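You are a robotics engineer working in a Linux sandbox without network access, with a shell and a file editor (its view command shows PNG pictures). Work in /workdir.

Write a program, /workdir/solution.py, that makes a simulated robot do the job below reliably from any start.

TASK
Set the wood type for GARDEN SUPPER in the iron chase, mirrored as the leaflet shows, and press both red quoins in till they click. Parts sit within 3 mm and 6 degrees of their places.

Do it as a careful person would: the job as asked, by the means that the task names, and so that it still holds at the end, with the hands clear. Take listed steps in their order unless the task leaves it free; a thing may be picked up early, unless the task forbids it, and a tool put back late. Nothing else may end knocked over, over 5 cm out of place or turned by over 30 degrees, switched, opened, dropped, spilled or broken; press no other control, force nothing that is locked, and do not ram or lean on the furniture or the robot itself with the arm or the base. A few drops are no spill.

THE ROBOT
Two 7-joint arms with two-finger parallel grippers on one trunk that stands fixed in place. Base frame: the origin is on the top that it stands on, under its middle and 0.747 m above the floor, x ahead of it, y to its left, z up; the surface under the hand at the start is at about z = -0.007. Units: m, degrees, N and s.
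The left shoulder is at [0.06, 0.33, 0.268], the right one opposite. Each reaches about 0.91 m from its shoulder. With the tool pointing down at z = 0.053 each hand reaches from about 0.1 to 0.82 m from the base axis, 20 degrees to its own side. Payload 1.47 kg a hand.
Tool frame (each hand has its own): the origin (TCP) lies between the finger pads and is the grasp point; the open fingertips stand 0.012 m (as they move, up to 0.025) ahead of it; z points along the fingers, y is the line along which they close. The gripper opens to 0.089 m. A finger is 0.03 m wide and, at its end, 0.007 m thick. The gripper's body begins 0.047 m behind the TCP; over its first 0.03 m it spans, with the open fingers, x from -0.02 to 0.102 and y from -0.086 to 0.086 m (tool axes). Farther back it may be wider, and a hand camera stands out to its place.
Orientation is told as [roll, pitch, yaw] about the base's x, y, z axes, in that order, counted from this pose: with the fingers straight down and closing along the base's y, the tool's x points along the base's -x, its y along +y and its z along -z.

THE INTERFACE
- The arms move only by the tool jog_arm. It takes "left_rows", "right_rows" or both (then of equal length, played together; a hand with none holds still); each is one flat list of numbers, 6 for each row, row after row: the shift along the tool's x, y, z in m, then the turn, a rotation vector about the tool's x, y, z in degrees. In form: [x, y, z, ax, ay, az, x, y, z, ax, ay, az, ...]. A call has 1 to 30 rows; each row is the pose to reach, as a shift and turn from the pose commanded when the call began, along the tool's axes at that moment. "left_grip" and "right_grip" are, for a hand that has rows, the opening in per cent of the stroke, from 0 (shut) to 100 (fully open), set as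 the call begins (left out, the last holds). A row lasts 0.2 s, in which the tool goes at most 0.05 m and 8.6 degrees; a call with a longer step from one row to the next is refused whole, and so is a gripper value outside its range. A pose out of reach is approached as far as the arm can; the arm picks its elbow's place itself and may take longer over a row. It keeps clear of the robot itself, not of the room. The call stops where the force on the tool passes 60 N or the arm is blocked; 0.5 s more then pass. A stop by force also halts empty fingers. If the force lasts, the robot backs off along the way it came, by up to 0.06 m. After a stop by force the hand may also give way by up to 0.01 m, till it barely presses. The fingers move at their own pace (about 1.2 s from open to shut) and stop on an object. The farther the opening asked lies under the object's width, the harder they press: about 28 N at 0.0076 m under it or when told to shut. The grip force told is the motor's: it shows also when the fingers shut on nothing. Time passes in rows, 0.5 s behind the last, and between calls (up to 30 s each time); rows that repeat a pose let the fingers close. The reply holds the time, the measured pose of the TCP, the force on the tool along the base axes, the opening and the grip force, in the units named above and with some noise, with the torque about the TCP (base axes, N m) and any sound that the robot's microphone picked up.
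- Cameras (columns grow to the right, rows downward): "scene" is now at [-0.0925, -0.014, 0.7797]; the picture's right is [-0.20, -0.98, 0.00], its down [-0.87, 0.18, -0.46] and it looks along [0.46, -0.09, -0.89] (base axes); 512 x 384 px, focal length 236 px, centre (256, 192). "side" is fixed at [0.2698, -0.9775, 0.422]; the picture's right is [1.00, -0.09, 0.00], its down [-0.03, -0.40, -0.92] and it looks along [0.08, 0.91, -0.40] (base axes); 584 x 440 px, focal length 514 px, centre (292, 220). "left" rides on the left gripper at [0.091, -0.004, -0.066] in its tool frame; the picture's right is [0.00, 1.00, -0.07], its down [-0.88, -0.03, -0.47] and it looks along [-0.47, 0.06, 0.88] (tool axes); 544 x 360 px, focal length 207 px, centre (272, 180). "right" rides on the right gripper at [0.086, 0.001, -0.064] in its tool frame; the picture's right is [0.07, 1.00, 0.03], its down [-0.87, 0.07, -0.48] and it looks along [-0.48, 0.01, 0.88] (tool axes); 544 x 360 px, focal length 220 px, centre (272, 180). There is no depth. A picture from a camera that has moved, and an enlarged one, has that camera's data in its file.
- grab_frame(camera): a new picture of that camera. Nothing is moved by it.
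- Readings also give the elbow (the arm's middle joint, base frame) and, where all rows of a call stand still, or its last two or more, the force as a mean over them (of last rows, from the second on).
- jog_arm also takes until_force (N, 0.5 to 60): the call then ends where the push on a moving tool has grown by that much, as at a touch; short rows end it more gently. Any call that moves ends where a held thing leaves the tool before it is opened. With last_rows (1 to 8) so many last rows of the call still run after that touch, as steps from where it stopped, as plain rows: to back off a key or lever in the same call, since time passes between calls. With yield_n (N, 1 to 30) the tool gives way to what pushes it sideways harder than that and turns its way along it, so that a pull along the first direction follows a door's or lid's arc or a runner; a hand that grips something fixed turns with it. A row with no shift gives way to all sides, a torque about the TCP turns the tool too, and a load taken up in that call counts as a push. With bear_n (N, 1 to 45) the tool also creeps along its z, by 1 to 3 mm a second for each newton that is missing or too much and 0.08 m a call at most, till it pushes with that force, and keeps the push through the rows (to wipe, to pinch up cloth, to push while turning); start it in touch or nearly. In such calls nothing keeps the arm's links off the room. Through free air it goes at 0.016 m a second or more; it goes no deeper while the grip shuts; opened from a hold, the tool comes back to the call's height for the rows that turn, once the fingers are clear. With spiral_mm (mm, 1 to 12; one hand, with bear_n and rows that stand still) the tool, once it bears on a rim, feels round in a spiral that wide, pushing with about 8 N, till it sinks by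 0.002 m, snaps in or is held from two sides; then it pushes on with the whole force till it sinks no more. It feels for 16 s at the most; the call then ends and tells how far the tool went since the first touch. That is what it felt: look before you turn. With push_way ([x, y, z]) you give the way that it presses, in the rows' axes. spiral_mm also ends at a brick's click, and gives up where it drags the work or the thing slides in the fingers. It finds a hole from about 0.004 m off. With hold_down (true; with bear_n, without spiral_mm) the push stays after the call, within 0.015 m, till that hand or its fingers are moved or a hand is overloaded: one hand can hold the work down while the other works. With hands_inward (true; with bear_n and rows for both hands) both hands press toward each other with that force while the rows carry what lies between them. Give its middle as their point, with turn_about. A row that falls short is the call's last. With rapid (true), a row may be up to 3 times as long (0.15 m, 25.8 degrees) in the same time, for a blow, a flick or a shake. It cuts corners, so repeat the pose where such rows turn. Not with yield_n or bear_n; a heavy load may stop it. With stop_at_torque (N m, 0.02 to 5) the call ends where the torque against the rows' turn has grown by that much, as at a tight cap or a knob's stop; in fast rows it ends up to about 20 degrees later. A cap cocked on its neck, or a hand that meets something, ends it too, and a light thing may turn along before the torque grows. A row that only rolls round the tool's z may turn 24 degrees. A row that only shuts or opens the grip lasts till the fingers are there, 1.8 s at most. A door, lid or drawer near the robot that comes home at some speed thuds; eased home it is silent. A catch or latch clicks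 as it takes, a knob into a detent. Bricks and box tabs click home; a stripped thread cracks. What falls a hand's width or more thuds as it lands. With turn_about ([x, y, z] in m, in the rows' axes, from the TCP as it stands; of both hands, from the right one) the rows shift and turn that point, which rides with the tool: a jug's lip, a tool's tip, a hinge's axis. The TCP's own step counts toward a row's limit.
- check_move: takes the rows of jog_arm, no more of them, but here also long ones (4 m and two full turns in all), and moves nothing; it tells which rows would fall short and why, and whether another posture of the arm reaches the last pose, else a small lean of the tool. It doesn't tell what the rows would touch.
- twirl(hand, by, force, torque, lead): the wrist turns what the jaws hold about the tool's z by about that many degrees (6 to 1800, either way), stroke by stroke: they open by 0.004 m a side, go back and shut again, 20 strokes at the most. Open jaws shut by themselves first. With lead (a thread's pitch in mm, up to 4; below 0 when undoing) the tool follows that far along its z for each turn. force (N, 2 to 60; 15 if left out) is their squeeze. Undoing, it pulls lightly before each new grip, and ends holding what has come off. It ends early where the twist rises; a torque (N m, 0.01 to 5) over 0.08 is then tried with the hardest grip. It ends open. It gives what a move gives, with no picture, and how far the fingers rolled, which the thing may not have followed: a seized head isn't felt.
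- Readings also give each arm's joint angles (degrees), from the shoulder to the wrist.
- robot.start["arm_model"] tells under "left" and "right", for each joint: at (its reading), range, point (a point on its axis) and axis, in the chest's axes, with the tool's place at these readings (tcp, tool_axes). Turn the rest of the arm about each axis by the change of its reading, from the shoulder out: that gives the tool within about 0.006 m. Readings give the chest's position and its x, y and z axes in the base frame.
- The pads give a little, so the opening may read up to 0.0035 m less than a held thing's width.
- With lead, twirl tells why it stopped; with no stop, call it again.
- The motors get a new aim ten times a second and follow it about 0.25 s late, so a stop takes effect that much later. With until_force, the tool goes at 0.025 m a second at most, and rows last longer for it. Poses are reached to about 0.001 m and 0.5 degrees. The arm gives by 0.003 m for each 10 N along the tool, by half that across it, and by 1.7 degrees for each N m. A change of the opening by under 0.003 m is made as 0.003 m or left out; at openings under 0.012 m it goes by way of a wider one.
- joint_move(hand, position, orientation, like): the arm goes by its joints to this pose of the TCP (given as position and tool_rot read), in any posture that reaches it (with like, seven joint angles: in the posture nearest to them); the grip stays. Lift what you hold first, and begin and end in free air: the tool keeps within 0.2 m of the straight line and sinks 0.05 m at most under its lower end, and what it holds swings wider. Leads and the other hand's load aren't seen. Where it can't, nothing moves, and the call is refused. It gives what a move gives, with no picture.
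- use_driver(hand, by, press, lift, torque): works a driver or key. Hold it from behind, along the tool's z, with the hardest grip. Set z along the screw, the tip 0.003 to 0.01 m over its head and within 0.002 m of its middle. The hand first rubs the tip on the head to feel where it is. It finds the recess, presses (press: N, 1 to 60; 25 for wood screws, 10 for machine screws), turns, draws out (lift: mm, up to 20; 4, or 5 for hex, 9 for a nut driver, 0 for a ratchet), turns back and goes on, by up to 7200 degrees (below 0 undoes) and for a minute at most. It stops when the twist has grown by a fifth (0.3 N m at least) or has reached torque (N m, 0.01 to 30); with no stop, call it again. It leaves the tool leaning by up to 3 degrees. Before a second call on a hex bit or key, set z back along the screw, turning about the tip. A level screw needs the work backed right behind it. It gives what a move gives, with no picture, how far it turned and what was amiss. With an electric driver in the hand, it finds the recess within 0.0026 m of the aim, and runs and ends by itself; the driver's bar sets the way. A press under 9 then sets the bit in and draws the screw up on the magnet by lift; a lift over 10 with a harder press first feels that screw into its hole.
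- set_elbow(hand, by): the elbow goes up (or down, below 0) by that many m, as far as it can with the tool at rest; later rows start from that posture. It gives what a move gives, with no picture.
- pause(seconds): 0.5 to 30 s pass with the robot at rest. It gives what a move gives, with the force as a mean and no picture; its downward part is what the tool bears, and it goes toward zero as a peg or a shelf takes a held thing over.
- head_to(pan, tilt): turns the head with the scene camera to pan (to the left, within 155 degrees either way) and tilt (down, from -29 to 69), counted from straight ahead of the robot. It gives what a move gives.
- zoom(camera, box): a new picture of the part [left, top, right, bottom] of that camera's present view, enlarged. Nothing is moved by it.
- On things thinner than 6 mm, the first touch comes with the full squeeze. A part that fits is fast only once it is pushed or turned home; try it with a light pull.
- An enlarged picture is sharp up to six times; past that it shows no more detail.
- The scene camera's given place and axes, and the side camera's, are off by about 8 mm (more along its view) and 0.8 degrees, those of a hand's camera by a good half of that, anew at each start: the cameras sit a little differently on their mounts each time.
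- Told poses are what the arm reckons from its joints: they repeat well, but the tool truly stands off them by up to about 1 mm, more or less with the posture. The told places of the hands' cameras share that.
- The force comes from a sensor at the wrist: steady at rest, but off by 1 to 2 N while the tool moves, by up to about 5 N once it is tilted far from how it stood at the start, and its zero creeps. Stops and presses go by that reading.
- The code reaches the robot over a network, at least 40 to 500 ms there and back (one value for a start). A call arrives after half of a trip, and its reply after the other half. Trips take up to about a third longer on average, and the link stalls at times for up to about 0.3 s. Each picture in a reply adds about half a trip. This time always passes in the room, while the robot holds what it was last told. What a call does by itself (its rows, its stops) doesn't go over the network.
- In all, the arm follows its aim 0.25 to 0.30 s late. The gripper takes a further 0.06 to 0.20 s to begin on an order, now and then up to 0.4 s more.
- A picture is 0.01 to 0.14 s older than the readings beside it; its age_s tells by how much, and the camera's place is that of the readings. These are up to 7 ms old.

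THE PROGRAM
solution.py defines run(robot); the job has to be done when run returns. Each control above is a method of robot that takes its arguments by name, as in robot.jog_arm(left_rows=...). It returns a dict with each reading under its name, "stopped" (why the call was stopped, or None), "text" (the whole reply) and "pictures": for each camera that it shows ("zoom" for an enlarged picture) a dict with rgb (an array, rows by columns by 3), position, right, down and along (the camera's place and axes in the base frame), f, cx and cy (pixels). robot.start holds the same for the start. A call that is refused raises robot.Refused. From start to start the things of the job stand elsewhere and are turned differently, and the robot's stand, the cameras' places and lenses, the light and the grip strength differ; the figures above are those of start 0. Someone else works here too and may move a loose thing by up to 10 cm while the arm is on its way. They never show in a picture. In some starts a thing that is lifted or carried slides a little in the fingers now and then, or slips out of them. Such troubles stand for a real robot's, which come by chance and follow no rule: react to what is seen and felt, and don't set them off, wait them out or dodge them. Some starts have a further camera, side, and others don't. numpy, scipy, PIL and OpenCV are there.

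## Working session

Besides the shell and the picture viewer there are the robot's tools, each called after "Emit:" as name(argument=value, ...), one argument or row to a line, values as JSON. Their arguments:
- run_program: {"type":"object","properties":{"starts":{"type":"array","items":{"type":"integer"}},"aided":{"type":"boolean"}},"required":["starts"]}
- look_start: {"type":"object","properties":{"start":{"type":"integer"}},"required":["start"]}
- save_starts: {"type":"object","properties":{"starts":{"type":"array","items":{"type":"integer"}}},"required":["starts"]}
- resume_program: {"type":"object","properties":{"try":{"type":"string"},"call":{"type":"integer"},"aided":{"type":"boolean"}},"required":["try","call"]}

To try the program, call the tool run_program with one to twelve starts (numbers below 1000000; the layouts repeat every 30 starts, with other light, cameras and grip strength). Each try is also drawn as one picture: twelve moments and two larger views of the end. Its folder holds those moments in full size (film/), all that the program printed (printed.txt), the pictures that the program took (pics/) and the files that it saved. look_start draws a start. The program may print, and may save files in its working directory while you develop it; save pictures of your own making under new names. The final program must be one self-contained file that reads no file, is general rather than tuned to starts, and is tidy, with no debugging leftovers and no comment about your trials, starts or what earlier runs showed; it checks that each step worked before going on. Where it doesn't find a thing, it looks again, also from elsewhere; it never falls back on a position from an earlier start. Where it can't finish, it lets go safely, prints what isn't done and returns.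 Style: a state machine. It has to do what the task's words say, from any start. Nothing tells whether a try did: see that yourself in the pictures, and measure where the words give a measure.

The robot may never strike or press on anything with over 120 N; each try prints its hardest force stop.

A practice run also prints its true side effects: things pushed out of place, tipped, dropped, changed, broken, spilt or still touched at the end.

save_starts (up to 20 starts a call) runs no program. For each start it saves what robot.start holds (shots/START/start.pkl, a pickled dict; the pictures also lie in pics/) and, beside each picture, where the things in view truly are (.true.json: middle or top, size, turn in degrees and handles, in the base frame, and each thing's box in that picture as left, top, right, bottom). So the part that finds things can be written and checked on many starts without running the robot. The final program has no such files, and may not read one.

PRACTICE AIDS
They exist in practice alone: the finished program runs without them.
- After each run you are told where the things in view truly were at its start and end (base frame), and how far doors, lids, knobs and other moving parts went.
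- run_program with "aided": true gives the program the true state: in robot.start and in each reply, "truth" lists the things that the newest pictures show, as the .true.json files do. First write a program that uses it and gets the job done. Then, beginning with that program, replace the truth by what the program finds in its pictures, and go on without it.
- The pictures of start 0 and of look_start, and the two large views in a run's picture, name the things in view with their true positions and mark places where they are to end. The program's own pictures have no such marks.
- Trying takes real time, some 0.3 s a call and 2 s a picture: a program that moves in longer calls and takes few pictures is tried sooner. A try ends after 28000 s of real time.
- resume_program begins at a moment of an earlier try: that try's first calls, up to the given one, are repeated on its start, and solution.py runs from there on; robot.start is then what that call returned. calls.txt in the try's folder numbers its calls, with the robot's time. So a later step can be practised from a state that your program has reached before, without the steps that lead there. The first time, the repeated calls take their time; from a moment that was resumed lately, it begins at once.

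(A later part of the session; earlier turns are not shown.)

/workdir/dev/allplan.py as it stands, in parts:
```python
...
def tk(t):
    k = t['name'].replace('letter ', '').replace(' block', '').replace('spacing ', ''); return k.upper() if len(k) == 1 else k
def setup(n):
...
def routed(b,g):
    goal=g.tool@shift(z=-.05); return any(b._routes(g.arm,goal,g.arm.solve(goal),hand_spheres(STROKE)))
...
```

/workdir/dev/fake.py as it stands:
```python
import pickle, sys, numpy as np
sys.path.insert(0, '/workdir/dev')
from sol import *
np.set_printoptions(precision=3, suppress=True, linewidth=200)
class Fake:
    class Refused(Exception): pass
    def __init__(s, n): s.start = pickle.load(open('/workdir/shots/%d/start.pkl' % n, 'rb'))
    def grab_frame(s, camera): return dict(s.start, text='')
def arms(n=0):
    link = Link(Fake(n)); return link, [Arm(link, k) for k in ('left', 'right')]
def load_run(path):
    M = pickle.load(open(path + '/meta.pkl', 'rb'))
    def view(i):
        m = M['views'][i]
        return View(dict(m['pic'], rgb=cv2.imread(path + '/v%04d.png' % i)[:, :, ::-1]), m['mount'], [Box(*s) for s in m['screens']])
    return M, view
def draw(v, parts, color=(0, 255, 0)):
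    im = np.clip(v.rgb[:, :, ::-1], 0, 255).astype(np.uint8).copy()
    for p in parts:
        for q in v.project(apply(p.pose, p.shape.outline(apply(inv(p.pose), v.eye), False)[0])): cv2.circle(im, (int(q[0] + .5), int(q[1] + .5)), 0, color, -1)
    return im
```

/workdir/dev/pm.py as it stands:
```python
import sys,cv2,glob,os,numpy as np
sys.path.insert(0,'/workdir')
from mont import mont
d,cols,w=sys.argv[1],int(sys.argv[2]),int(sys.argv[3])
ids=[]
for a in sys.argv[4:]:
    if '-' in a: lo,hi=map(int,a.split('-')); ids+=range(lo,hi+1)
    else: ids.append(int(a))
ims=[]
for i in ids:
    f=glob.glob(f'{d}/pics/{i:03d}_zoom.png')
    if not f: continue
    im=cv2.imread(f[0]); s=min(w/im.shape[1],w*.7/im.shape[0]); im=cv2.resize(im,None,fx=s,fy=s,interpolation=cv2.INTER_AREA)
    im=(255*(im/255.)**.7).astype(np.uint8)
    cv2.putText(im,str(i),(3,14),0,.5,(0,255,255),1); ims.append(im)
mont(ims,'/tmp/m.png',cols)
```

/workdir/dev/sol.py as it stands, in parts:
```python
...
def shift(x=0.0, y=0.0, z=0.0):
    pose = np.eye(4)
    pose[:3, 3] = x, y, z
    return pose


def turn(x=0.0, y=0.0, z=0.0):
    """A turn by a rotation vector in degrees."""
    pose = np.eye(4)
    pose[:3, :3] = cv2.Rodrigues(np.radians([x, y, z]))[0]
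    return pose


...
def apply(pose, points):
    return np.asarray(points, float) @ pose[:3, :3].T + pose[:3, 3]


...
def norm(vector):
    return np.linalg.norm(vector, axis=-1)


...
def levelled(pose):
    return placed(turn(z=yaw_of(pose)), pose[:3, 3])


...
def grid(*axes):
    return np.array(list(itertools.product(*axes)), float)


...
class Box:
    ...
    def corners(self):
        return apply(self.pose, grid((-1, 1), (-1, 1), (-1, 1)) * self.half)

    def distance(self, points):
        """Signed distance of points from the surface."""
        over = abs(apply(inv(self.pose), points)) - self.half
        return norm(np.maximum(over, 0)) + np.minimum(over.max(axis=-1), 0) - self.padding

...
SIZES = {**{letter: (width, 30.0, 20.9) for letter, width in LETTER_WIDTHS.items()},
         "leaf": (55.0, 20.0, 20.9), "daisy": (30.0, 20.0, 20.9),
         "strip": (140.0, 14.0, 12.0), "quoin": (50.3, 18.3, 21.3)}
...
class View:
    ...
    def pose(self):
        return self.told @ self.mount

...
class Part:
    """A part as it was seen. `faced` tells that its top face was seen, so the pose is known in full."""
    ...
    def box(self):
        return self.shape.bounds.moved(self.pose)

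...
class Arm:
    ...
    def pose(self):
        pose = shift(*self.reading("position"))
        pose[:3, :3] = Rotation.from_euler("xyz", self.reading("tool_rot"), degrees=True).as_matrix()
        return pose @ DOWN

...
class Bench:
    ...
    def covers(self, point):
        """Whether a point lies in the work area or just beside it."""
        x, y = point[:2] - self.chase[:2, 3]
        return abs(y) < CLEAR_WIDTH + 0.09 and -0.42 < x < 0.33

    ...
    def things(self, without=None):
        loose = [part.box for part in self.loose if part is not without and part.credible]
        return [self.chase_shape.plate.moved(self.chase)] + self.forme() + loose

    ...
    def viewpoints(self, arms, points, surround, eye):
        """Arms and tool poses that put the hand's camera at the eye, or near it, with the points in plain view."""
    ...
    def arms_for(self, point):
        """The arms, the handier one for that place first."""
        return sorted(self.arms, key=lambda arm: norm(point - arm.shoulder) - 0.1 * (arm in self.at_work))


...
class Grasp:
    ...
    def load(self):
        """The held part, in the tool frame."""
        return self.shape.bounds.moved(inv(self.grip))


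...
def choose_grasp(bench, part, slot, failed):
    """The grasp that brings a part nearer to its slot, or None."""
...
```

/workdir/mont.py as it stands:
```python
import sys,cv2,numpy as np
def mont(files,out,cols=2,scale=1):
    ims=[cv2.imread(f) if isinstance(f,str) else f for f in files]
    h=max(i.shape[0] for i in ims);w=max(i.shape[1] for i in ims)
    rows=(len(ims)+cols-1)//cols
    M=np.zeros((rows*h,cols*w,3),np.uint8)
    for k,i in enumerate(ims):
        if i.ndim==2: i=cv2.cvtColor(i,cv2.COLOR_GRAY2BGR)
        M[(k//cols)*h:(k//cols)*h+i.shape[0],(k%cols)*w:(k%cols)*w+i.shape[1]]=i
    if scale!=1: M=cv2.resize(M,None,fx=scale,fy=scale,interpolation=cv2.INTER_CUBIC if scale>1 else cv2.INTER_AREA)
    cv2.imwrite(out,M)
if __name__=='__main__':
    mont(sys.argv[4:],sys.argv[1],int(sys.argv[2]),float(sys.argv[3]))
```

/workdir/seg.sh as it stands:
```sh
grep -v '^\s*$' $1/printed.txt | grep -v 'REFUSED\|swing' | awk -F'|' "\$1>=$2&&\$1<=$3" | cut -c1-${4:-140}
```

Emit:
run_program(
  starts=[150,151,152,154,155,156,157,158,159,160,173,178],
)

```text
start 150: the program ran to its end; ended at 1415 s after 774 calls; force stops 0; side effects: none; picture: runs/041_start150/film.png
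truly, at the start (base frame, m): iron chase middle [0.337, -0.085, 0.003], turned -89.0 degrees; letter g block middle [0.144, -0.077, 0.005], turned -43.0 degrees; letter a block middle [0.493, -0.171, 0.005], turned 142.0 degrees; letter r block middle [0.255, 0.049, 0.005], turned -20.0 degrees; letter d block middle [0.414, -0.443, 0.011], turned -99.0 degrees; letter e block middle [0.394, 0.234, 0.011], turned 82.0 degrees; letter n block middle [0.193, -0.163, 0.005], turned -107.0 degrees; spacing strip middle [0.354, -0.338, 0.005], turned 129.0 degrees; leaf block middle [0.493, -0.039, 0.005], turned 1.0 degrees; daisy block middle [0.167, -0.215, 0.005], turned 157.0 degrees; leaf block middle [0.331, 0.324, 0.011], turned -38.0 degrees; spacing strip middle [0.314, -0.389, 0.005], turned 142.0 degrees; letter s block middle [0.474, 0.081, 0.011], turned -146.0 degrees; letter u block middle [0.11, 0.08, 0.005], turned -3.0 degrees; letter p block middle [0.527, -0.384, 0.008], turned -85.0 degrees; letter p block middle [0.394, 0.177, 0.011], turned 101.0 degrees
truly, at the end (base frame, m): iron chase middle [0.337, -0.085, 0.003], turned -89.0 degrees; letter g block middle [0.396, -0.144, 0.015], turned -89.0 degrees; letter a block middle [0.396, -0.118, 0.015], turned -89.0 degrees; letter r block middle [0.313, -0.023, 0.015], turned -89.0 degrees; letter d block middle [0.395, -0.069, 0.015], turned -89.0 degrees; letter e block middle [0.395, -0.046, 0.015], turned -89.0 degrees; letter n block middle [0.395, -0.023, 0.015], turned -89.0 degrees; spacing strip middle [0.291, -0.085, 0.009], turned -89.0 degrees; leaf block middle [0.355, -0.129, 0.015], turned -89.0 degrees; daisy block middle [0.355, -0.083, 0.015], turned -89.0 degrees; leaf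 block middle [0.354, -0.039, 0.015], turned 91.0 degrees; spacing strip middle [0.337, -0.084, 0.009], turned -89.0 degrees; letter s block middle [0.315, -0.147, 0.015], turned -89.0 degrees; letter u block middle [0.314, -0.12, 0.015], turned -89.0 degrees; letter p block middle [0.314, -0.068, 0.015], turned -89.0 degrees; letter p block middle [0.314, -0.094, 0.015], turned -89.0 degrees
Done: the type is set and both quoins have clicked.

start 151: the program ran to its end; ended at 1285 s after 785 calls; force stops 0; side effects: none; picture: runs/041_start151/film.png
truly, at the start (base frame, m): iron chase middle [0.348, -0.013, 0.003], turned -84.0 degrees; letter g block middle [0.492, 0.105, 0.005], turned -162.0 degrees; letter a block middle [0.4, 0.225, 0.011], turned -30.0 degrees; letter r block middle [0.191, 0.233, 0.008], turned 63.0 degrees; letter d block middle [0.492, 0.05, 0.005], turned -68.0 degrees; letter e block middle [0.396, -0.154, 0.011], turned 104.0 degrees; letter n block middle [0.204, -0.081, 0.005], turned 131.0 degrees; spacing strip middle [0.384, -0.253, 0.005], turned 41.0 degrees; leaf block middle [0.363, 0.119, 0.005], turned 97.0 degrees; daisy block middle [0.455, -0.286, 0.011], turned -155.0 degrees; leaf block middle [0.263, 0.183, 0.011], turned -54.0 degrees; spacing strip middle [0.473, -0.089, 0.003], turned -95.0 degrees; letter s block middle [0.374, 0.327, 0.011], turned 116.0 degrees; letter u block middle [0.498, 0.233, 0.011], turned -160.0 degrees; letter p block middle [0.256, -0.296, 0.011], turned 176.0 degrees; letter p block middle [0.486, 0.368, 0.011], turned -49.0 degrees
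truly, at the end (base frame, m): iron chase middle [0.348, -0.013, 0.003], turned -84.0 degrees; letter g block middle [0.414, -0.067, 0.015], turned -84.0 degrees; letter a block middle [0.412, -0.041, 0.015], turned -84.0 degrees; letter r block middle [0.409, -0.016, 0.015], turned -84.0 degrees; letter d block middle [0.406, 0.009, 0.015], turned -84.0 degrees; letter e block middle [0.403, 0.032, 0.015], turned -84.0 degrees; letter n block middle [0.401, 0.055, 0.015], turned -84.0 degrees; spacing strip middle [0.349, -0.013, 0.009], turned -84.0 degrees; leaf block middle [0.372, -0.056, 0.015], turned 96.0 degrees; daisy block middle [0.366, -0.011, 0.015], turned -84.0 degrees; leaf block middle [0.362, 0.034, 0.015], turned 96.0 degrees; spacing strip middle [0.385, -0.01, 0.009], turned -84.0 degrees; letter s block middle [0.332, -0.079, 0.015], turned -84.0 degrees; letter u block middle [0.329, -0.052, 0.015], turned -84.0 degrees; letter p block middle [0.324, 0.001, 0.015], turned -84.0 degrees; letter p block middle [0.326, -0.026, 0.015], turned -84.0 degrees
Done: the type is set and both quoins have clicked.

start 152: the program ran to its end; ended at 1218 s after 743 calls; force stops 0; side effects: none; picture: runs/041_start152/film.png
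truly, at the start (base frame, m): iron chase middle [0.372, -0.066, 0.009], turned -85.0 degrees; letter g block middle [0.515, -0.069, 0.011], turned 27.0 degrees; letter a block middle [0.234, -0.126, 0.011], turned 31.0 degrees; letter r block middle [0.333, 0.305, 0.018], turned -83.0 degrees; letter d block middle [0.211, 0.088, 0.011], turned -117.0 degrees; letter e block middle [0.318, -0.482, 0.015], turned 142.0 degrees; letter n block middle [0.428, 0.246, 0.018], turned -42.0 degrees; spacing strip middle [0.367, -0.303, 0.012], turned 84.0 degrees; leaf block middle [0.46, -0.317, 0.018], turned 80.0 degrees; daisy block middle [0.092, -0.255, 0.011], turned -14.0 degrees; leaf block middle [0.132, 0.082, 0.011], turned 59.0 degrees; spacing strip middle [0.143, -0.157, 0.005], turned 66.0 degrees; letter s block middle [0.318, 0.204, 0.018], turned -79.0 degrees; letter u block middle [0.105, 0.241, 0.011], turned -165.0 degrees; letter p block middle [0.524, -0.298, 0.014], turned 177.0 degrees; letter p block middle [0.444, 0.174, 0.018], turned 56.0 degrees
truly, at the end (base frame, m): iron chase middle [0.373, -0.067, 0.009], turned -85.0 degrees; letter g block middle [0.437, -0.122, 0.021], turned -85.0 degrees; letter a block middle [0.435, -0.096, 0.021], turned -85.0 degrees; letter r block middle [0.432, -0.071, 0.021], turned -85.0 degrees; letter d block middle [0.43, -0.046, 0.021], turned -85.0 degrees; letter e block middle [0.347, -0.029, 0.021], turned -85.0 degrees; letter n block middle [0.426, 0.0, 0.021], turned -85.0 degrees; spacing strip middle [0.327, -0.071, 0.015], turned -85.0 degrees; leaf block middle [0.387, -0.02, 0.021], turned 95.0 degrees; daisy block middle [0.391, -0.064, 0.021], turned -85.0 degrees; leaf block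 middle [0.395, -0.109, 0.021], turned -85.0 degrees; spacing strip middle [0.408, -0.063, 0.015], turned -85.0 degrees; letter s block middle [0.356, -0.131, 0.021], turned -85.0 degrees; letter u block middle [0.353, -0.105, 0.021], turned -85.0 degrees; letter p block middle [0.351, -0.078, 0.021], turned -85.0 degrees; letter p block middle [0.349, -0.053, 0.021], turned -85.0 degrees
Done: the type is set and both quoins have clicked.

start 154: the program ran to its end; ended at 1509 s after 766 calls; force stops 0; side effects: none; picture: runs/041_start154/film.png
truly, at the start (base frame, m): iron chase middle [0.31, -0.004, 0.0], turned -88.0 degrees; letter g block middle [0.306, 0.237, 0.007], turned -59.0 degrees; letter a block middle [0.135, -0.064, 0.002], turned -12.0 degrees; letter r block middle [0.175, 0.343, 0.007], turned 59.0 degrees; letter d block middle [0.337, 0.118, 0.002], turned 96.0 degrees; letter e block middle [0.245, -0.304, 0.007], turned 128.0 degrees; letter n block middle [0.224, 0.147, 0.002], turned 144.0 degrees; spacing strip middle [0.297, -0.245, 0.002], turned -55.0 degrees; leaf block middle [0.292, 0.437, 0.007], turned -84.0 degrees; daisy block middle [0.475, -0.024, 0.002], turned -168.0 degrees; leaf block middle [0.392, 0.407, 0.007], turned 61.0 degrees; spacing strip middle [0.386, -0.331, 0.002], turned -94.0 degrees; letter s block middle [0.357, 0.257, 0.007], turned 139.0 degrees; letter u block middle [0.068, 0.202, 0.002], turned -107.0 degrees; letter p block middle [0.343, 0.349, 0.007], turned -91.0 degrees; letter p block middle [0.197, 0.402, 0.007], turned -11.0 degrees
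truly, at the end (base frame, m): iron chase middle [0.311, -0.004, 0.0], turned -88.0 degrees; letter g block middle [0.368, -0.059, 0.011], turned -88.0 degrees; letter a block middle [0.368, -0.035, 0.011], turned -88.0 degrees; letter r block middle [0.287, 0.054, 0.011], turned -88.0 degrees; letter d block middle [0.366, 0.012, 0.011], turned -88.0 degrees; letter e block middle [0.365, 0.034, 0.011], turned -88.0 degrees; letter n block middle [0.365, 0.056, 0.011], turned -88.0 degrees; spacing strip middle [0.311, -0.004, 0.005], turned -88.0 degrees; leaf block middle [0.329, -0.046, 0.011], turned 92.0 degrees; daisy block middle [0.328, -0.003, 0.011], turned -88.0 degrees; leaf block middle [0.326, 0.039, 0.011], turned -88.0 degrees; spacing strip middle [0.345, -0.003, 0.005], turned 92.0 degrees; letter s block middle [0.291, -0.065, 0.011], turned -88.0 degrees; letter u block middle [0.29, -0.039, 0.011], turned -88.0 degrees; letter p block middle [0.288, 0.011, 0.011], turned -88.0 degrees; letter p block middle [0.289, -0.014, 0.011], turned -88.0 degrees
Done: the type is set and both quoins have clicked.

start 155: the program ran to its end; ended at 1439 s after 702 calls; force stops 0; side effects: none; picture: runs/041_start155/film.png
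truly, at the start (base frame, m): iron chase middle [0.317, 0.017, 0.003], turned -100.0 degrees; letter g block middle [0.46, 0.106, 0.005], turned -163.0 degrees; letter a block middle [0.116, 0.053, 0.005], turned -66.0 degrees; letter r block middle [0.42, 0.33, 0.011], turned 92.0 degrees; letter d block middle [0.18, 0.09, 0.005], turned 4.0 degrees; letter e block middle [0.454, -0.136, 0.011], turned 4.0 degrees; letter n block middle [0.488, 0.393, 0.011], turned 137.0 degrees; spacing strip middle [0.37, -0.216, 0.006], turned 98.0 degrees; leaf block middle [0.505, 0.026, 0.005], turned 81.0 degrees; daisy block middle [0.069, -0.229, 0.005], turned 89.0 degrees; leaf block middle [0.311, 0.159, 0.01], turned -117.0 degrees; spacing strip middle [0.47, -0.069, -0.001], turned 151.0 degrees; letter s block middle [0.362, -0.37, 0.011], turned 108.0 degrees; letter u block middle [0.218, 0.315, 0.011], turned 66.0 degrees; letter p block middle [0.3, 0.251, 0.011], turned 153.0 degrees; letter p block middle [0.359, 0.41, 0.011], turned -29.0 degrees
truly, at the end (base frame, m): iron chase middle [0.317, 0.017, 0.003], turned -100.0 degrees; letter g block middle [0.361, -0.047, 0.014], turned -100.0 degrees; letter a block middle [0.365, -0.024, 0.014], turned -100.0 degrees; letter r block middle [0.369, -0.001, 0.014], turned -100.0 degrees; letter d block middle [0.373, 0.022, 0.014], turned -100.0 degrees; letter e block middle [0.302, 0.057, 0.014], turned -100.0 degrees; letter n block middle [0.381, 0.064, 0.014], turned -100.0 degrees; spacing strip middle [0.275, 0.025, 0.008], turned -100.0 degrees; leaf block middle [0.326, -0.026, 0.014], turned -100.0 degrees; daisy block middle [0.333, 0.015, 0.014], turned 80.0 degrees; leaf block middle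 [0.34, 0.056, 0.014], turned 80.0 degrees; spacing strip middle [0.317, 0.017, 0.008], turned -100.0 degrees; letter s block middle [0.286, -0.036, 0.014], turned -100.0 degrees; letter u block middle [0.29, -0.012, 0.014], turned -100.0 degrees; letter p block middle [0.298, 0.036, 0.014], turned -100.0 degrees; letter p block middle [0.294, 0.012, 0.014], turned -100.0 degrees
Done: the type is set and both quoins have clicked.

start 156: the program ran to its end; ended at 1180 s after 711 calls; force stops 0; side effects: none; picture: runs/041_start156/film.png
truly, at the start (base frame, m): iron chase middle [0.34, 0.071, 0.005], turned -92.0 degrees; letter g block middle [0.17, 0.127, 0.007], turned -153.0 degrees; letter a block middle [0.392, 0.301, 0.013], turned -82.0 degrees; letter r block middle [0.27, -0.232, 0.013], turned -108.0 degrees; letter d block middle [0.264, 0.226, 0.013], turned -69.0 degrees; letter e block middle [0.32, 0.421, 0.013], turned 119.0 degrees; letter n block middle [0.427, 0.246, 0.013], turned 56.0 degrees; spacing strip middle [0.354, -0.186, 0.008], turned 77.0 degrees; leaf block middle [0.259, 0.305, 0.013], turned -180.0 degrees; daisy block middle [0.134, 0.0, 0.007], turned 126.0 degrees; leaf block middle [0.491, 0.101, 0.007], turned 47.0 degrees; spacing strip middle [0.389, -0.058, 0.002], turned 178.0 degrees; letter s block middle [0.166, -0.306, 0.013], turned -126.0 degrees; letter u block middle [0.356, 0.443, 0.013], turned -143.0 degrees; letter p block middle [0.183, -0.075, 0.011], turned 50.0 degrees; letter p block middle [0.117, 0.099, 0.007], turned -74.0 degrees
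truly, at the end (base frame, m): iron chase middle [0.34, 0.071, 0.005], turned -92.0 degrees; letter g block middle [0.39, 0.015, 0.016], turned -92.0 degrees; letter a block middle [0.391, 0.038, 0.016], turned -92.0 degrees; letter r block middle [0.392, 0.061, 0.016], turned -92.0 degrees; letter d block middle [0.393, 0.083, 0.016], turned -92.0 degrees; letter e block middle [0.321, 0.107, 0.016], turned -92.0 degrees; letter n block middle [0.395, 0.124, 0.016], turned -92.0 degrees; spacing strip middle [0.372, 0.07, 0.01], turned -92.0 degrees; leaf block middle [0.358, 0.111, 0.016], turned 88.0 degrees; daisy block middle [0.356, 0.071, 0.016], turned -92.0 degrees; leaf block middle [0.354, 0.031, 0.016], turned -92.0 degrees; spacing strip middle [0.299, 0.073, 0.01], turned 88.0 degrees; letter s block middle [0.317, 0.017, 0.016], turned -92.0 degrees; letter u block middle [0.318, 0.04, 0.016], turned -92.0 degrees; letter p block middle [0.32, 0.087, 0.016], turned -92.0 degrees; letter p block middle [0.319, 0.064, 0.016], turned -92.0 degrees
Done: the type is set and both quoins have clicked.

start 157: the program ran to its end; ended at 1169 s after 687 calls; force stops 0; side effects: none; picture: runs/041_start157/film.png
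truly, at the start (base frame, m): iron chase middle [0.342, -0.039, 0.001], turned -77.0 degrees; letter g block middle [0.414, -0.258, 0.01], turned -105.0 degrees; letter a block middle [0.441, 0.225, 0.01], turned -103.0 degrees; letter r block middle [0.459, 0.016, 0.003], turned -19.0 degrees; letter d block middle [0.055, 0.173, 0.003], turned 54.0 degrees; letter e block middle [0.392, 0.245, 0.01], turned 95.0 degrees; letter n block middle [0.117, 0.04, 0.003], turned -132.0 degrees; spacing strip middle [0.364, -0.317, 0.004], turned 172.0 degrees; leaf block middle [0.119, -0.023, 0.003], turned -89.0 degrees; daisy block middle [0.461, -0.303, 0.01], turned 129.0 degrees; leaf block middle [0.494, -0.062, 0.003], turned -47.0 degrees; spacing strip middle [0.338, -0.494, 0.001], turned -136.0 degrees; letter s block middle [0.39, 0.16, 0.01], turned 117.0 degrees; letter u block middle [0.402, -0.193, 0.003], turned 92.0 degrees; letter p block middle [0.154, -0.121, 0.003], turned 169.0 degrees; letter p block middle [0.32, 0.118, 0.01], turned -116.0 degrees
truly, at the end (base frame, m): iron chase middle [0.342, -0.039, 0.001], turned -77.0 degrees; letter g block middle [0.411, -0.083, 0.013], turned -77.0 degrees; letter a block middle [0.405, -0.059, 0.013], turned -77.0 degrees; letter r block middle [0.4, -0.035, 0.013], turned -77.0 degrees; letter d block middle [0.394, -0.012, 0.013], turned -77.0 degrees; letter e block middle [0.389, 0.009, 0.013], turned -77.0 degrees; letter n block middle [0.384, 0.031, 0.013], turned -77.0 degrees; spacing strip middle [0.299, -0.049, 0.007], turned -77.0 degrees; leaf block middle [0.35, 0.007, 0.013], turned 103.0 degrees; daisy block middle [0.359, -0.035, 0.013], turned -77.0 degrees; leaf block middle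 [0.369, -0.077, 0.013], turned -77.0 degrees; spacing strip middle [0.376, -0.032, 0.007], turned 103.0 degrees; letter s block middle [0.334, -0.103, 0.013], turned -77.0 degrees; letter u block middle [0.329, -0.078, 0.013], turned -77.0 degrees; letter p block middle [0.323, -0.053, 0.013], turned -77.0 degrees; letter p block middle [0.317, -0.029, 0.013], turned -77.0 degrees
Done: the type is set and both quoins have clicked.

start 158: the program ran to its end; ended at 1410 s after 693 calls; force stops 0; side effects: none; picture: runs/041_start158/film.png
truly, at the start (base frame, m): iron chase middle [0.34, -0.009, 0.0], turned -97.0 degrees; letter g block middle [0.209, 0.048, 0.003], turned 176.0 degrees; letter a block middle [0.539, -0.291, 0.008], turned -116.0 degrees; letter r block middle [0.121, 0.032, 0.003], turned 56.0 degrees; letter d block middle [0.388, 0.118, 0.003], turned -47.0 degrees; letter e block middle [0.251, -0.416, 0.008], turned -5.0 degrees; letter n block middle [0.467, 0.351, 0.008], turned -64.0 degrees; spacing strip middle [0.395, -0.251, 0.002], turned 91.0 degrees; leaf block middle [0.447, 0.121, 0.006], turned 116.0 degrees; daisy block middle [0.405, 0.292, 0.008], turned 78.0 degrees; leaf block middle [0.335, -0.29, 0.008], turned 156.0 degrees; spacing strip middle [0.458, -0.291, 0.002], turned -71.0 degrees; letter s block middle [0.436, 0.235, 0.008], turned 19.0 degrees; letter u block middle [0.324, 0.387, 0.008], turned 27.0 degrees; letter p block middle [0.209, -0.296, 0.006], turned -94.0 degrees; letter p block middle [0.528, 0.089, 0.003], turned 49.0 degrees
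truly, at the end (base frame, m): iron chase middle [0.34, -0.008, 0.0], turned -97.0 degrees; letter g block middle [0.392, -0.075, 0.012], turned -97.0 degrees; letter a block middle [0.395, -0.05, 0.012], turned -97.0 degrees; letter r block middle [0.398, -0.024, 0.012], turned -97.0 degrees; letter d block middle [0.401, 0.0, 0.012], turned -97.0 degrees; letter e block middle [0.321, 0.034, 0.012], turned -97.0 degrees; letter n block middle [0.406, 0.046, 0.012], turned -97.0 degrees; spacing strip middle [0.294, -0.002, 0.006], turned -97.0 degrees; leaf block middle [0.363, 0.035, 0.012], turned 83.0 degrees; daisy block middle [0.358, -0.01, 0.012], turned 83.0 degrees; leaf block middle [0.353, -0.055, 0.012], turned -97.0 degrees; spacing strip middle [0.34, -0.008, 0.006], turned 83.0 degrees; letter s block middle [0.309, -0.068, 0.012], turned -97.0 degrees; letter u block middle [0.313, -0.042, 0.012], turned -97.0 degrees; letter p block middle [0.316, -0.015, 0.012], turned -97.0 degrees; letter p block middle [0.319, 0.011, 0.012], turned -97.0 degrees
Done: the type is set and both quoins have clicked.

start 159: the program ran to its end; ended at 1197 s after 710 calls; force stops 0; side effects: none; picture: runs/041_start159/film.png
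truly, at the start (base frame, m): iron chase middle [0.315, -0.071, 0.002], turned -95.0 degrees; letter g block middle [0.123, 0.058, 0.004], turned 8.0 degrees; letter a block middle [0.491, 0.121, 0.01], turned -106.0 degrees; letter r block middle [0.534, 0.281, 0.01], turned 120.0 degrees; letter d block middle [0.295, -0.251, 0.01], turned -61.0 degrees; letter e block middle [0.156, -0.496, 0.004], turned -153.0 degrees; letter n block middle [0.128, -0.125, 0.004], turned 45.0 degrees; spacing strip middle [0.337, -0.345, 0.004], turned -91.0 degrees; leaf block middle [0.25, 0.126, 0.01], turned 161.0 degrees; daisy block middle [0.179, -0.447, 0.01], turned -166.0 degrees; leaf block middle [0.341, 0.062, 0.007], turned 108.0 degrees; spacing strip middle [0.401, -0.438, 0.004], turned -158.0 degrees; letter s block middle [0.438, 0.149, 0.01], turned -179.0 degrees; letter u block middle [0.551, 0.175, 0.01], turned -108.0 degrees; letter p block middle [0.358, -0.2, 0.004], turned 136.0 degrees; letter p block middle [0.095, 0.145, 0.004], turned -9.0 degrees
truly, at the end (base frame, m): iron chase middle [0.317, -0.071, 0.002], turned -95.0 degrees; letter g block middle [0.368, -0.135, 0.013], turned -95.0 degrees; letter a block middle [0.371, -0.11, 0.013], turned -95.0 degrees; letter r block middle [0.373, -0.085, 0.013], turned -95.0 degrees; letter d block middle [0.375, -0.062, 0.013], turned -95.0 degrees; letter e block middle [0.297, -0.03, 0.013], turned -95.0 degrees; letter n block middle [0.379, -0.017, 0.013], turned -95.0 degrees; spacing strip middle [0.316, -0.071, 0.007], turned 85.0 degrees; leaf block middle [0.338, -0.029, 0.013], turned -95.0 degrees; daisy block middle [0.334, -0.072, 0.013], turned -95.0 degrees; leaf block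 middle [0.33, -0.116, 0.013], turned 85.0 degrees; spacing strip middle [0.351, -0.074, 0.007], turned 85.0 degrees; letter s block middle [0.288, -0.13, 0.013], turned -95.0 degrees; letter u block middle [0.291, -0.104, 0.013], turned -95.0 degrees; letter p block middle [0.295, -0.053, 0.013], turned -95.0 degrees; letter p block middle [0.293, -0.078, 0.013], turned -95.0 degrees
Done: the type is set and both quoins have clicked.

start 160: the program ran to its end; ended at 1426 s after 453 calls; force stops 0; side effects: none; picture: runs/041_start160/film.png
truly, at the start (base frame, m): iron chase middle [0.304, 0.088, 0.002], turned -95.0 degrees; letter g block middle [0.155, 0.023, 0.004], turned -103.0 degrees; letter a block middle [0.477, -0.011, 0.004], turned -98.0 degrees; letter r block middle [0.174, 0.199, 0.004], turned -81.0 degrees; letter d block middle [0.228, 0.265, 0.01], turned 38.0 degrees; letter e block middle [0.17, -0.044, 0.004], turned 152.0 degrees; letter n block middle [-0.008, 0.143, 0.004], turned -100.0 degrees; spacing strip middle [0.337, -0.156, 0.004], turned -50.0 degrees; leaf block middle [0.489, 0.126, 0.004], turned 97.0 degrees; daisy block middle [0.44, 0.056, 0.004], turned -123.0 degrees; leaf block middle [0.253, 0.452, 0.01], turned 33.0 degrees; spacing strip middle [0.454, -0.249, 0.004], turned -84.0 degrees; letter s block middle [0.339, 0.381, 0.01], turned 122.0 degrees; letter u block middle [0.193, 0.402, 0.01], turned 20.0 degrees; letter p block middle [0.276, -0.352, 0.004], turned -154.0 degrees; letter p block middle [0.352, 0.335, 0.01], turned 7.0 degrees
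truly, at the end (base frame, m): iron chase middle [0.304, 0.088, 0.002], turned -95.0 degrees; letter g block middle [0.155, 0.023, 0.004], turned -103.0 degrees; letter a block middle [0.477, -0.011, 0.004], turned -98.0 degrees; letter r block middle [0.174, 0.199, 0.004], turned -81.0 degrees; letter d block middle [0.228, 0.265, 0.01], turned 38.0 degrees; letter e block middle [0.17, -0.044, 0.004], turned 152.0 degrees; letter n block middle [-0.073, 0.196, 0.004], turned -105.0 degrees; spacing strip middle [0.337, -0.156, 0.004], turned -50.0 degrees; leaf block middle [0.489, 0.126, 0.004], turned 97.0 degrees; daisy block middle [0.44, 0.056, 0.004], turned -123.0 degrees; leaf block middle [0.253, 0.452, 0.01], turned 33.0 degrees; spacing strip middle [0.454, -0.249, 0.004], turned -84.0 degrees; letter s block middle [0.339, 0.381, 0.01], turned 122.0 degrees; letter u block middle [0.193, 0.402, 0.01], turned 20.0 degrees; letter p block middle [0.276, -0.352, 0.004], turned -154.0 degrees; letter p block middle [0.352, 0.335, 0.01], turned 7.0 degrees
Stopped: no part found for N (row 1, place 1)
Not done: N (row 1, place 1) is not in its place; E (row 1, place 2) is not in its place; D (row 1, place 3) is not in its place; R (row 1, place 4) is not in its place; A (row 1, place 5) is not in its place; G (row 1, place 6) is not in its place; strip (row 2, place 1) is not in its place; leaf (row 3, place 1) is not in its place; daisy (row 3, place 2) is not in its place; leaf (row 3, place 3) is not in its place; strip (row 4, place 1) is not in its place; R (row 5, place 1) is not in its place; E (row 5, place 2) is not in its place; P (row 5, place 3) is not in its place; P (row 5, place 4) is not in its place; U (row 5, place 5) is not in its place; S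 (row 5, place 6) is not in its place; strip (row 6, place 1) is not in its place; quoin (row 7, place 1) is not in its place; quoin (row 7, place 2) is not in its place; quoin (row 7, place 1) has not clicked; quoin (row 7, place 2) has not clicked

start 173: the program ran to its end; ended at 1115 s after 689 calls; force stops 0; side effects: none; picture: runs/041_start173/film.png
truly, at the start (base frame, m): iron chase middle [0.327, -0.055, 0.001], turned -91.0 degrees; letter g block middle [0.436, 0.187, 0.009], turned 91.0 degrees; letter a block middle [0.416, 0.255, 0.009], turned -17.0 degrees; letter r block middle [0.404, 0.341, 0.009], turned -36.0 degrees; letter d block middle [0.475, 0.04, 0.003], turned 13.0 degrees; letter e block middle [0.141, -0.087, 0.003], turned 180.0 degrees; letter n block middle [0.264, -0.171, 0.003], turned -123.0 degrees; spacing strip middle [0.368, -0.331, 0.003], turned 89.0 degrees; leaf block middle [0.408, 0.066, 0.003], turned -101.0 degrees; daisy block middle [0.42, -0.174, 0.003], turned -9.0 degrees; leaf block middle [0.557, 0.29, 0.009], turned 79.0 degrees; spacing strip middle [0.476, -0.281, 0.003], turned 34.0 degrees; letter s block middle [0.539, 0.217, 0.009], turned 165.0 degrees; letter u block middle [0.527, -0.032, 0.003], turned 30.0 degrees; letter p block middle [0.478, -0.148, 0.003], turned -105.0 degrees; letter p block middle [0.282, 0.083, 0.003], turned 160.0 degrees
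truly, at the end (base frame, m): iron chase middle [0.327, -0.055, 0.001], turned -91.0 degrees; letter g block middle [0.384, -0.114, 0.012], turned -91.0 degrees; letter a block middle [0.384, -0.089, 0.012], turned -91.0 degrees; letter r block middle [0.385, -0.064, 0.012], turned -91.0 degrees; letter d block middle [0.385, -0.04, 0.012], turned -91.0 degrees; letter e block middle [0.306, -0.016, 0.012], turned -91.0 degrees; letter n block middle [0.385, 0.004, 0.012], turned -91.0 degrees; spacing strip middle [0.328, -0.054, 0.006], turned -91.0 degrees; leaf block middle [0.345, -0.011, 0.012], turned -91.0 degrees; daisy block middle [0.345, -0.054, 0.012], turned -91.0 degrees; leaf block middle [0.344, -0.098, 0.012], turned 89.0 degrees; spacing strip middle [0.362, -0.055, 0.006], turned -91.0 degrees; letter s block middle [0.305, -0.115, 0.012], turned -91.0 degrees; letter u block middle [0.305, -0.089, 0.012], turned -91.0 degrees; letter p block middle [0.305, -0.063, 0.012], turned -91.0 degrees; letter p block middle [0.305, -0.039, 0.012], turned -91.0 degrees
Done: the type is set and both quoins have clicked.

start 178: the program ran to its end; ended at 1686 s after 873 calls; force stops 0; side effects: none; picture: runs/041_start178/film.png
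truly, at the start (base frame, m): iron chase middle [0.321, -0.006, 0.005], turned -91.0 degrees; letter g block middle [0.381, 0.297, 0.014], turned 130.0 degrees; letter a block middle [0.195, -0.147, 0.008], turned -21.0 degrees; letter r block middle [0.149, 0.093, 0.008], turned -97.0 degrees; letter d block middle [0.084, 0.222, 0.008], turned -108.0 degrees; letter e block middle [0.255, -0.397, 0.014], turned -113.0 degrees; letter n block middle [0.458, -0.049, 0.008], turned -53.0 degrees; spacing strip middle [0.381, -0.265, 0.008], turned -173.0 degrees; leaf block middle [0.465, -0.116, 0.008], turned 70.0 degrees; daisy block middle [0.289, 0.131, 0.008], turned 96.0 degrees; leaf block middle [0.495, 0.074, 0.008], turned 139.0 degrees; spacing strip middle [0.309, -0.432, 0.006], turned -158.0 degrees; letter s block middle [0.246, 0.308, 0.014], turned 26.0 degrees; letter u block middle [0.146, 0.03, 0.008], turned -119.0 degrees; letter p block middle [0.528, -0.105, 0.008], turned -178.0 degrees; letter p block middle [0.361, 0.246, 0.014], turned 115.0 degrees
truly, at the end (base frame, m): iron chase middle [0.321, -0.006, 0.005], turned -91.0 degrees; letter g block middle [0.378, -0.066, 0.017], turned -91.0 degrees; letter a block middle [0.379, -0.04, 0.017], turned -91.0 degrees; letter r block middle [0.379, -0.016, 0.017], turned -91.0 degrees; letter d block middle [0.38, 0.008, 0.017], turned -91.0 degrees; letter e block middle [0.3, 0.034, 0.017], turned -91.0 degrees; letter n block middle [0.381, 0.054, 0.017], turned -91.0 degrees; spacing strip middle [0.276, -0.004, 0.011], turned 89.0 degrees; leaf block middle [0.34, 0.039, 0.017], turned 89.0 degrees; daisy block middle [0.339, -0.005, 0.017], turned -91.0 degrees; leaf block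 middle [0.338, -0.049, 0.017], turned 89.0 degrees; spacing strip middle [0.322, -0.005, 0.011], turned 89.0 degrees; letter s block middle [0.298, -0.067, 0.017], turned -91.0 degrees; letter u block middle [0.298, -0.04, 0.017], turned -91.0 degrees; letter p block middle [0.299, -0.014, 0.017], turned -91.0 degrees; letter p block middle [0.299, 0.011, 0.017], turned -91.0 degrees
Done: the type is set and both quoins have clicked.
```

```bash
cd /workdir && python3 dev/pm.py runs/041_start160 6 260 56-150; awk '{if ($1>=52 && $1<=130) printf "%s:%s:%s ", $1,$2,($4=="joint_move"?"JM":substr($4,1,3))} ' runs/041_start160/calls.txt; sh seg.sh runs/039_start130 50 90 130
```

```text
52:89.8:zoo 53:93.1:zoo 54:94.7:zoo 55:99.4:JM 56:99.7:zoo 57:103.9:JM 58:106.2:JM 59:109.3:JM 60:112.0:JM 61:112.2:zoo 62:118.1:JM 63:122.1:JM 64:124.3:JM 65:128.1:JM 66:129.3:jog 67:129.6:che 68:131.5:jog 69:134.6:jog 70:136.0:jog 71:137.6:jog 72:138.8:jog 73:140.6:jog 74:142.0:JM 75:142.2:zoo 76:146.4:JM 77:148.7:JM 78:151.9:JM 79:154.6:JM 80:154.8:zoo 81:158.9:JM 82:162.9:JM 83:165.1:JM 84:168.7:JM 85:168.9:zoo 86:178.3:JM 87:180.6:JM 88:183.8:JM 89:186.5:JM 90:186.8:zoo 91:189.8:JM 92:193.0:JM 93:195.2:JM 94:198.8:JM 95:200.1:jog 96:200.3:zoo 97:204.5:JM 98:204.8:zoo 99:219.1:JM 100:221.3:JM 101:224.2:JM 102:226.3:JM 103:226.5:zoo 104:229.5:JM 105:232.3:JM 106:234.5:JM 107:238.2:JM 108:238.4:zoo 109:246.3:JM 110:248.7:JM 111:251.6:JM 112:253.8:JM 113:254.1:zoo 114:257.4:JM 115:260.2:JM 116:262.4:JM 117:265.9:JM 118:266.2:zoo 119:268.0:JM 120:268.3:zoo 121:275.5:JM 122:279.5:JM 123:279.8:zoo 124:287.0:JM 125:290.3:JM 126:290.6:zoo 127:301.8:JM 128:302.1:zoo 129:310.5:JM 130:315.0:JM 54|60 survey quoin 1.00 (224,-106); quoin 0.94 (36,-179); strip 0.91 (456,-250); G 0.91 (155,23); P 0.90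 (354,337); N 0.89 (-8,145
61|129 LOOK N (row 1, place 1) -> N 0.86 [ -8 142   2] yaw-99 tilt0 err[-0.1 -0.6 -1.1] y1 T0
70|151   pick left cost 2.1 lean 45 open 7.0 w 25.5/25.6 -> aside 1
71|152   PUT_ASIDE
86|182 LOOK N (row 1, place 1) -> N 0.90 [420 427   9] yaw-90 tilt0 err[ 0.1 -0.5  0.2] y0 T0
```

View /tmp/m.png

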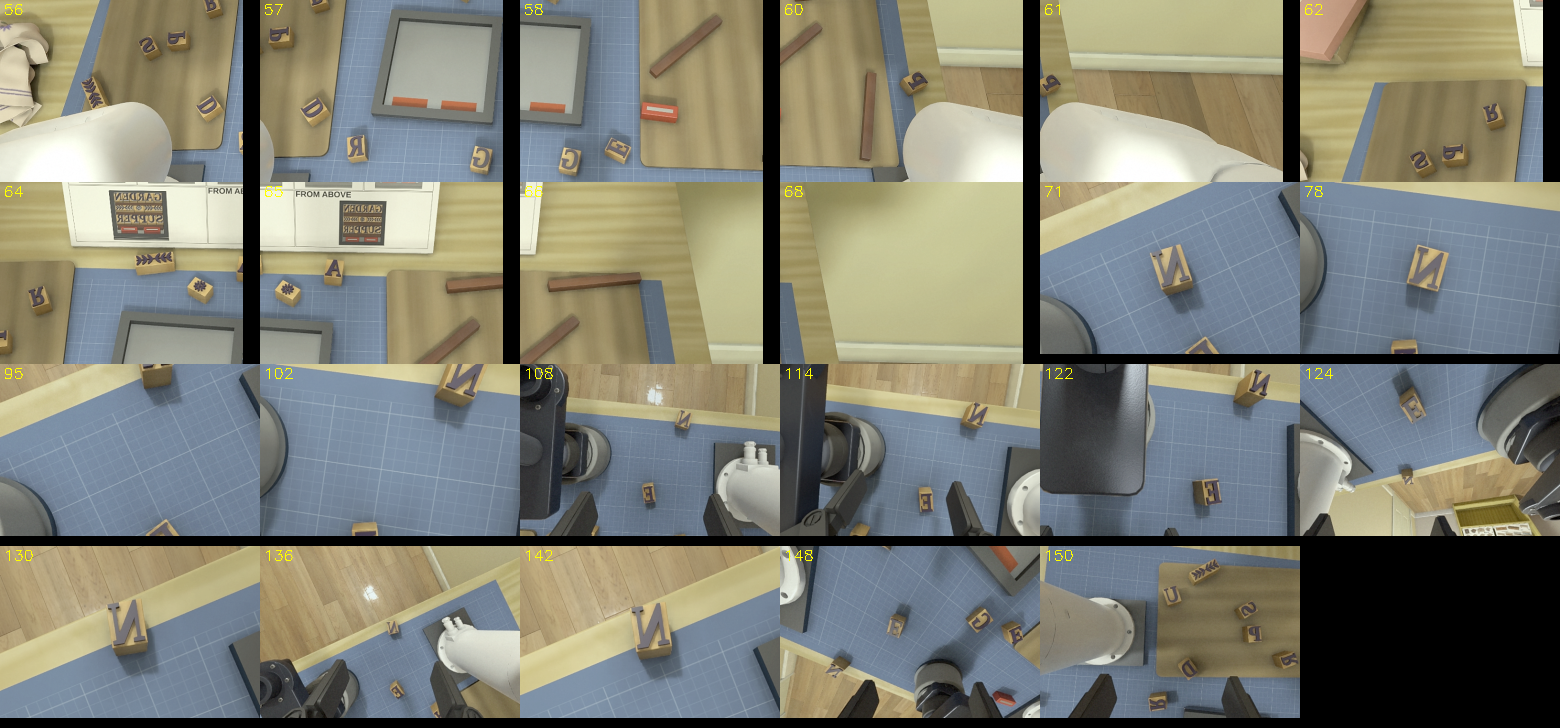

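```bash
cd /workdir && cat dev/allplan.py; echo ------; cat dev/looks.py; echo -----; cat dev/mc.py
```

```text
import sys,json,glob,time; sys.path.insert(0,'/workdir/dev')
from fake import *
from multiprocessing import Pool
np.set_printoptions(precision=0)
def tk(t):
    k = t['name'].replace('letter ', '').replace(' block', '').replace('spacing ', ''); return k.upper() if len(k) == 1 else k
def setup(n):
    link,A=arms(n); b=Bench(A)
    T=json.load(open(glob.glob('/workdir/shots/%d/pics/*scene.true.json'%n)[0])); T=T if isinstance(T,list) else [v for v in T.values() if isinstance(v,list)][0]
    c=[t for t in T if 'chase' in t['name']][0]; sc=max(c['size'])/.17
    b.chase_shape=ChaseShape(sc); b.chase=shift(*c['centre'])@turn(z=c['yaw']); b.table=c['centre'][2]-.0095*sc; b.slots=lay_out(sc)
    v=View(Fake(n).start['pictures']['scene']); b.set_backdrop(find_leaflet(v,b.chase,b.table))
    b.loose=[Part(part_shape(tk(t),sc),shift(*t['centre'])@shift(z=-.0012*(tk(t)!='strip'))@turn(z=t['yaw']),1) for t in T if tk(t) in SIZES]
    for a in A: put(a,a.parking)
    b.at_work=[]
    return b,v
def put(a,pose):
    r=a.link.readings; r[a.name+'_joint angles']=a.solve(pose); r[a.name+'_position']=pose[:3,3]
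    r[a.name+'_tool_rot']=Rotation.from_matrix((pose@DOWN)[:3,:3]).as_euler('xyz',degrees=True); a.aim=pose
def routed(b,g):
    goal=g.tool@shift(z=-.05); return any(b._routes(g.arm,goal,g.arm.solve(goal),hand_spheres(STROKE)))
def one(n):
    b,v=setup(n); out=[]
    for p in b.loose:
        if p.pose[0,3]>.24 and p.pose[0,3]-b.chase[0,3]<.13 and abs(p.pose[1,3])<.25 and n not in (20,29): continue
        t=time.time(); ac=levelled(p.box.pose)[:3,1]*.06; nv=0
        for w in (ac,-ac):
            cs=p.box.corners(); rim=grid((-.02,.02),(-.02,.02),[0])@levelled(p.pose)[:3,:3].T
            nv+=next(b.viewpoints(b.arms_for(p.pose[:3,3]),cs,(cs[:,None]+rim).reshape(-1,3),p.pose[:3,3]+w+(0,0,.17)),None) is not None
        slot=[s for s in b.slots if s.kind==p.kind][0]; failed=[]
        for k in range(6):
            g=choose_grasp(b,p,slot,failed)
            if g is None or routed(b,g): break
            failed.append((g.arm,g.tool))
        if nv<2 or g is None or k or g.rest is not None or g.cost>3.3:
            out.append('%s(%.0f,%.0f)%s %s'%(p.kind,*p.pose[:2,3]*1e3,'' if nv==2 else ' views%d'%nv,'NONE' if g is None else '%s%.1f%s%s'%(g.arm.name[0],g.cost,'' if g.rest is None else 'M','' if not k else ' k%d'%k)))
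    return '%d: %s'%(n,'; '.join(out)) if out else ''
if __name__=='__main__':
    for s in Pool(2).imap(one,list(map(int,sys.argv[1:])) or range(30)):
        if s: print(s,flush=True)
------
import sys,glob,re,pickle,os; sys.path.insert(0,'/workdir/dev')
from fake import *
def cases(first=18):
    out=[]
    for d in sorted(glob.glob('/workdir/runs/0*')):
        if not os.path.exists(d+'/meta.pkl') or int(d.split('/')[-1][:3])<first: continue
        L=open(d+'/printed.txt').read().splitlines()
        for prev,l in zip(['']+L,L):
            m=re.match(r'(\d+)\|\d+ LOOK .*-> (\S+) (\S+) \[(.*?)\] yaw(\S+) tilt(\d+) err\[(.*?)\] y(\S+) T(\d+)',l)
            if m and 'tumbled' not in prev and m[2] in GLYPHS:
                out.append(dict(d=d,n=int(m[1]),kind=m[2],score=float(m[3]),pos=np.array(m[4].split(),float)*MM,yaw=float(m[5]),tilt=int(m[6]),err=np.array(m[7].split(),float),dy=float(m[8]),T=int(m[9])))
    return out
@lru_cache(8)
def run_of(d): return load_run(d)
def views_of(c):
    M,view=run_of(c['d']); return M,[view(i) for i in [i for i in sorted(M['views']) if i<=c['n']][-2:]]
if __name__=='__main__':
    C=cases(); print(len(C))
    for i,c in enumerate(C):
        if abs(c['tilt']-c['T'])>3 or abs(c['dy'])>3 or c['T']>2: print(i,c['d'][-11:],c['n'],c['kind'],c['score'],'tilt',c['tilt'],'T',c['T'],c['err'],c['dy'])
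-----
from allplan import *
def one(seed):
    rng=np.random.default_rng(seed); n=seed%30; b,v=setup(n); t=time.time()
    blocks=[p for p in b.loose if p.shape.relief]; p=blocks[rng.integers(len(blocks))]; b.loose.remove(p)
    shape=p.shape if seed%7 else part_shape('quoin',b.scale)
    slot=[s for s in b.slots if s.kind==shape.kind][0]
    while True:
        roll=[turn(x=90),turn(x=180),turn(y=90),turn(y=90)][rng.integers(4 if shape.kind not in('leaf','quoin') else 2)]
        pose=shift(*p.pose[:2,3]+rng.normal(0,.03,2),p.box.corners()[:,2].min()-apply(roll,shape.bounds.corners())[:,2].min())@turn(z=rng.uniform(0,360))@roll
        q=Part(shape,pose,1)
        if min(x.distance(apply(pose,grid(*[np.linspace(-1,1,5)]*3)*shape.half)).min() for x in b.things()+b.fixtures)>.002: break
    log='%d %s(%.0f,%.0f) z%.0f:'%(seed,q.kind,*pose[:2,3]*1e3,pose[2,2]); ok=False
    for step in range(7):
        b.loose.append(q); failed=[]
        for k in range(8):
            g=choose_grasp(b,q,slot,failed)
            if g is None or routed(b,g): break
            failed.append((g.arm,g.tool))
        if g is None: log+=' NOGRASP'; break
        log+=' %s%.1f>%.0f%s'%(g.arm.name[0],g.cost,g.progress,'k%d'%k if k else '')
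        if g.rest is None: ok=True; break
        b.loose.remove(q); park=g.arm.aim; put(g.arm,g.tool@shift(z=-.05)); b.at_work=[g.arm]
        sp=np.vstack([hand_spheres(g.width),np.c_[g.load.corners(),np.zeros(8)]])
        def can(r):
            goal=shift(z=.035)@r@g.grip; j=g.arm.solve(goal); return j is not None and any(b._routes(g.arm,goal,j,sp))
        r=next(filter(can,resting_places(b,g,v)),None); put(g.arm,park)
        if r is None: log+=' NOPLACE'; break
        q=Part(q.shape,r,1)
    return ok,step,log+' %.0fs'%(time.time()-t)
if __name__=='__main__':
    R=Pool(2).map(one,range(int(sys.argv[1]),int(sys.argv[2])),1)
    print(np.bincount([r[1] for r in R if r[0]]))
    for ok,step,log in R:
        if not ok or step>3: print(log)
```

```bash
cd /workdir && cat > dev/moved.py <<'E'
from allplan import *
S={}
def pair(b,p,ways):
    cs=p.box.corners(); rim=grid((-.02,.02),(-.02,.02),[0])@levelled(p.pose)[:3,:3].T; eyes=[]
    for k,w in enumerate(ways):
        r=next(b.viewpoints(b.arms_for(p.pose[:3,3]),cs,(cs[:,None]+rim).reshape(-1,3),p.pose[:3,3]+w+(0,0,.17)),None)
        if r:
            e=(r[1]@r[0].camera.on_carrier)[:3,3]
            if all(norm(e-x)>.05 for x in eyes): eyes.append(e)
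        if len(eyes)==2: return k,norm(eyes[0]-eyes[1])
    return -1,0
def one(c):
    n,i,pos,yaw=c
    if n not in S: S[n]=setup(n)
    b,v=S[n]; old=b.loose[i]; t=time.time()
    p=Part(old.shape,shift(*pos,b.table+.003+old.shape.half[2])@turn(z=yaw),1)
    if min(x.distance(apply(p.pose,grid(*[np.linspace(-1,1,5)]*3)*p.shape.half)).min() for x in b.things(old)+b.fixtures)<.015: return ''
    b.loose[i]=p
    ac=levelled(p.box.pose)[:3,1]*.06
    k,base=pair(b,p,[ac,-ac]+[apply(turn(z=a),(.13,0,0)) for a in (0,-45,45,-90,90,-135,135,180)])
    slot=[s for s in b.slots if s.kind==p.kind][0]; failed=[]
    for m in range(6):
        g=choose_grasp(b,p,slot,failed)
        if g is None or routed(b,g): break
        failed.append((g.arm,g.tool))
    b.loose[i]=old
    if k!=1 or g is None or m or not b.covers(p.pose[:3,3]):
        return '%d %s(%.0f,%.0f) %s view %d base %.0f %s %.0fs'%(n,p.kind,*p.pose[:2,3]*1e3,'' if b.covers(p.pose[:3,3]) else 'UNCOVERED',k,base*1e3,'NONE' if g is None else '%s%.1f k%d'%(g.arm.name[0],g.cost,m),time.time()-t)
    return 'ok'
if __name__=='__main__':
    rng=np.random.default_rng(0); C=[]; total=0
    for n in range(30):
        T=json.load(open(glob.glob('/workdir/shots/%d/pics/*scene.true.json'%n)[0])); T=T if isinstance(T,list) else [v for v in T.values() if isinstance(v,list)][0]
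        ch=[t for t in T if 'chase' in t['name']][0]['centre']
        for i,t in enumerate([t for t in T if tk(t) in SIZES]):
            if n==10 and tk(t)=='N': C.append((n,i,np.array([-.073,.196]),-105))
            for _ in range(2):
                a=rng.uniform(0,7); pos=np.array(t['centre'][:2])+rng.uniform(.05,.1)*np.array([np.cos(a),np.sin(a)]); total+=1
                if pos[0]>-.085 and (pos[0]<.1 or pos[0]-ch[0]>.22 or abs(pos[1]-ch[1])>.44): C.append((n,i,pos,t['yaw']+rng.uniform(-15,15)))
    print(total,len(C),flush=True); R=Pool(2).map(one,C,4)
    print(R.count('ok'),R.count('')); print('\n'.join(r for r in R if len(r)>2))
E
cd dev && time timeout 570 python3 moved.py
```

```text
900 132
77 52
10 N(-73,196)  view 2 base 74 l3.1 k0 2s
15 daisy(47,-231)  view 2 base 119 r2.5 k0 1s
16 D(10,176)  view 1 base 98 r2.7 k1 4s
real	0m58.100s
user	1m48.740s
sys	0m1.563s
```

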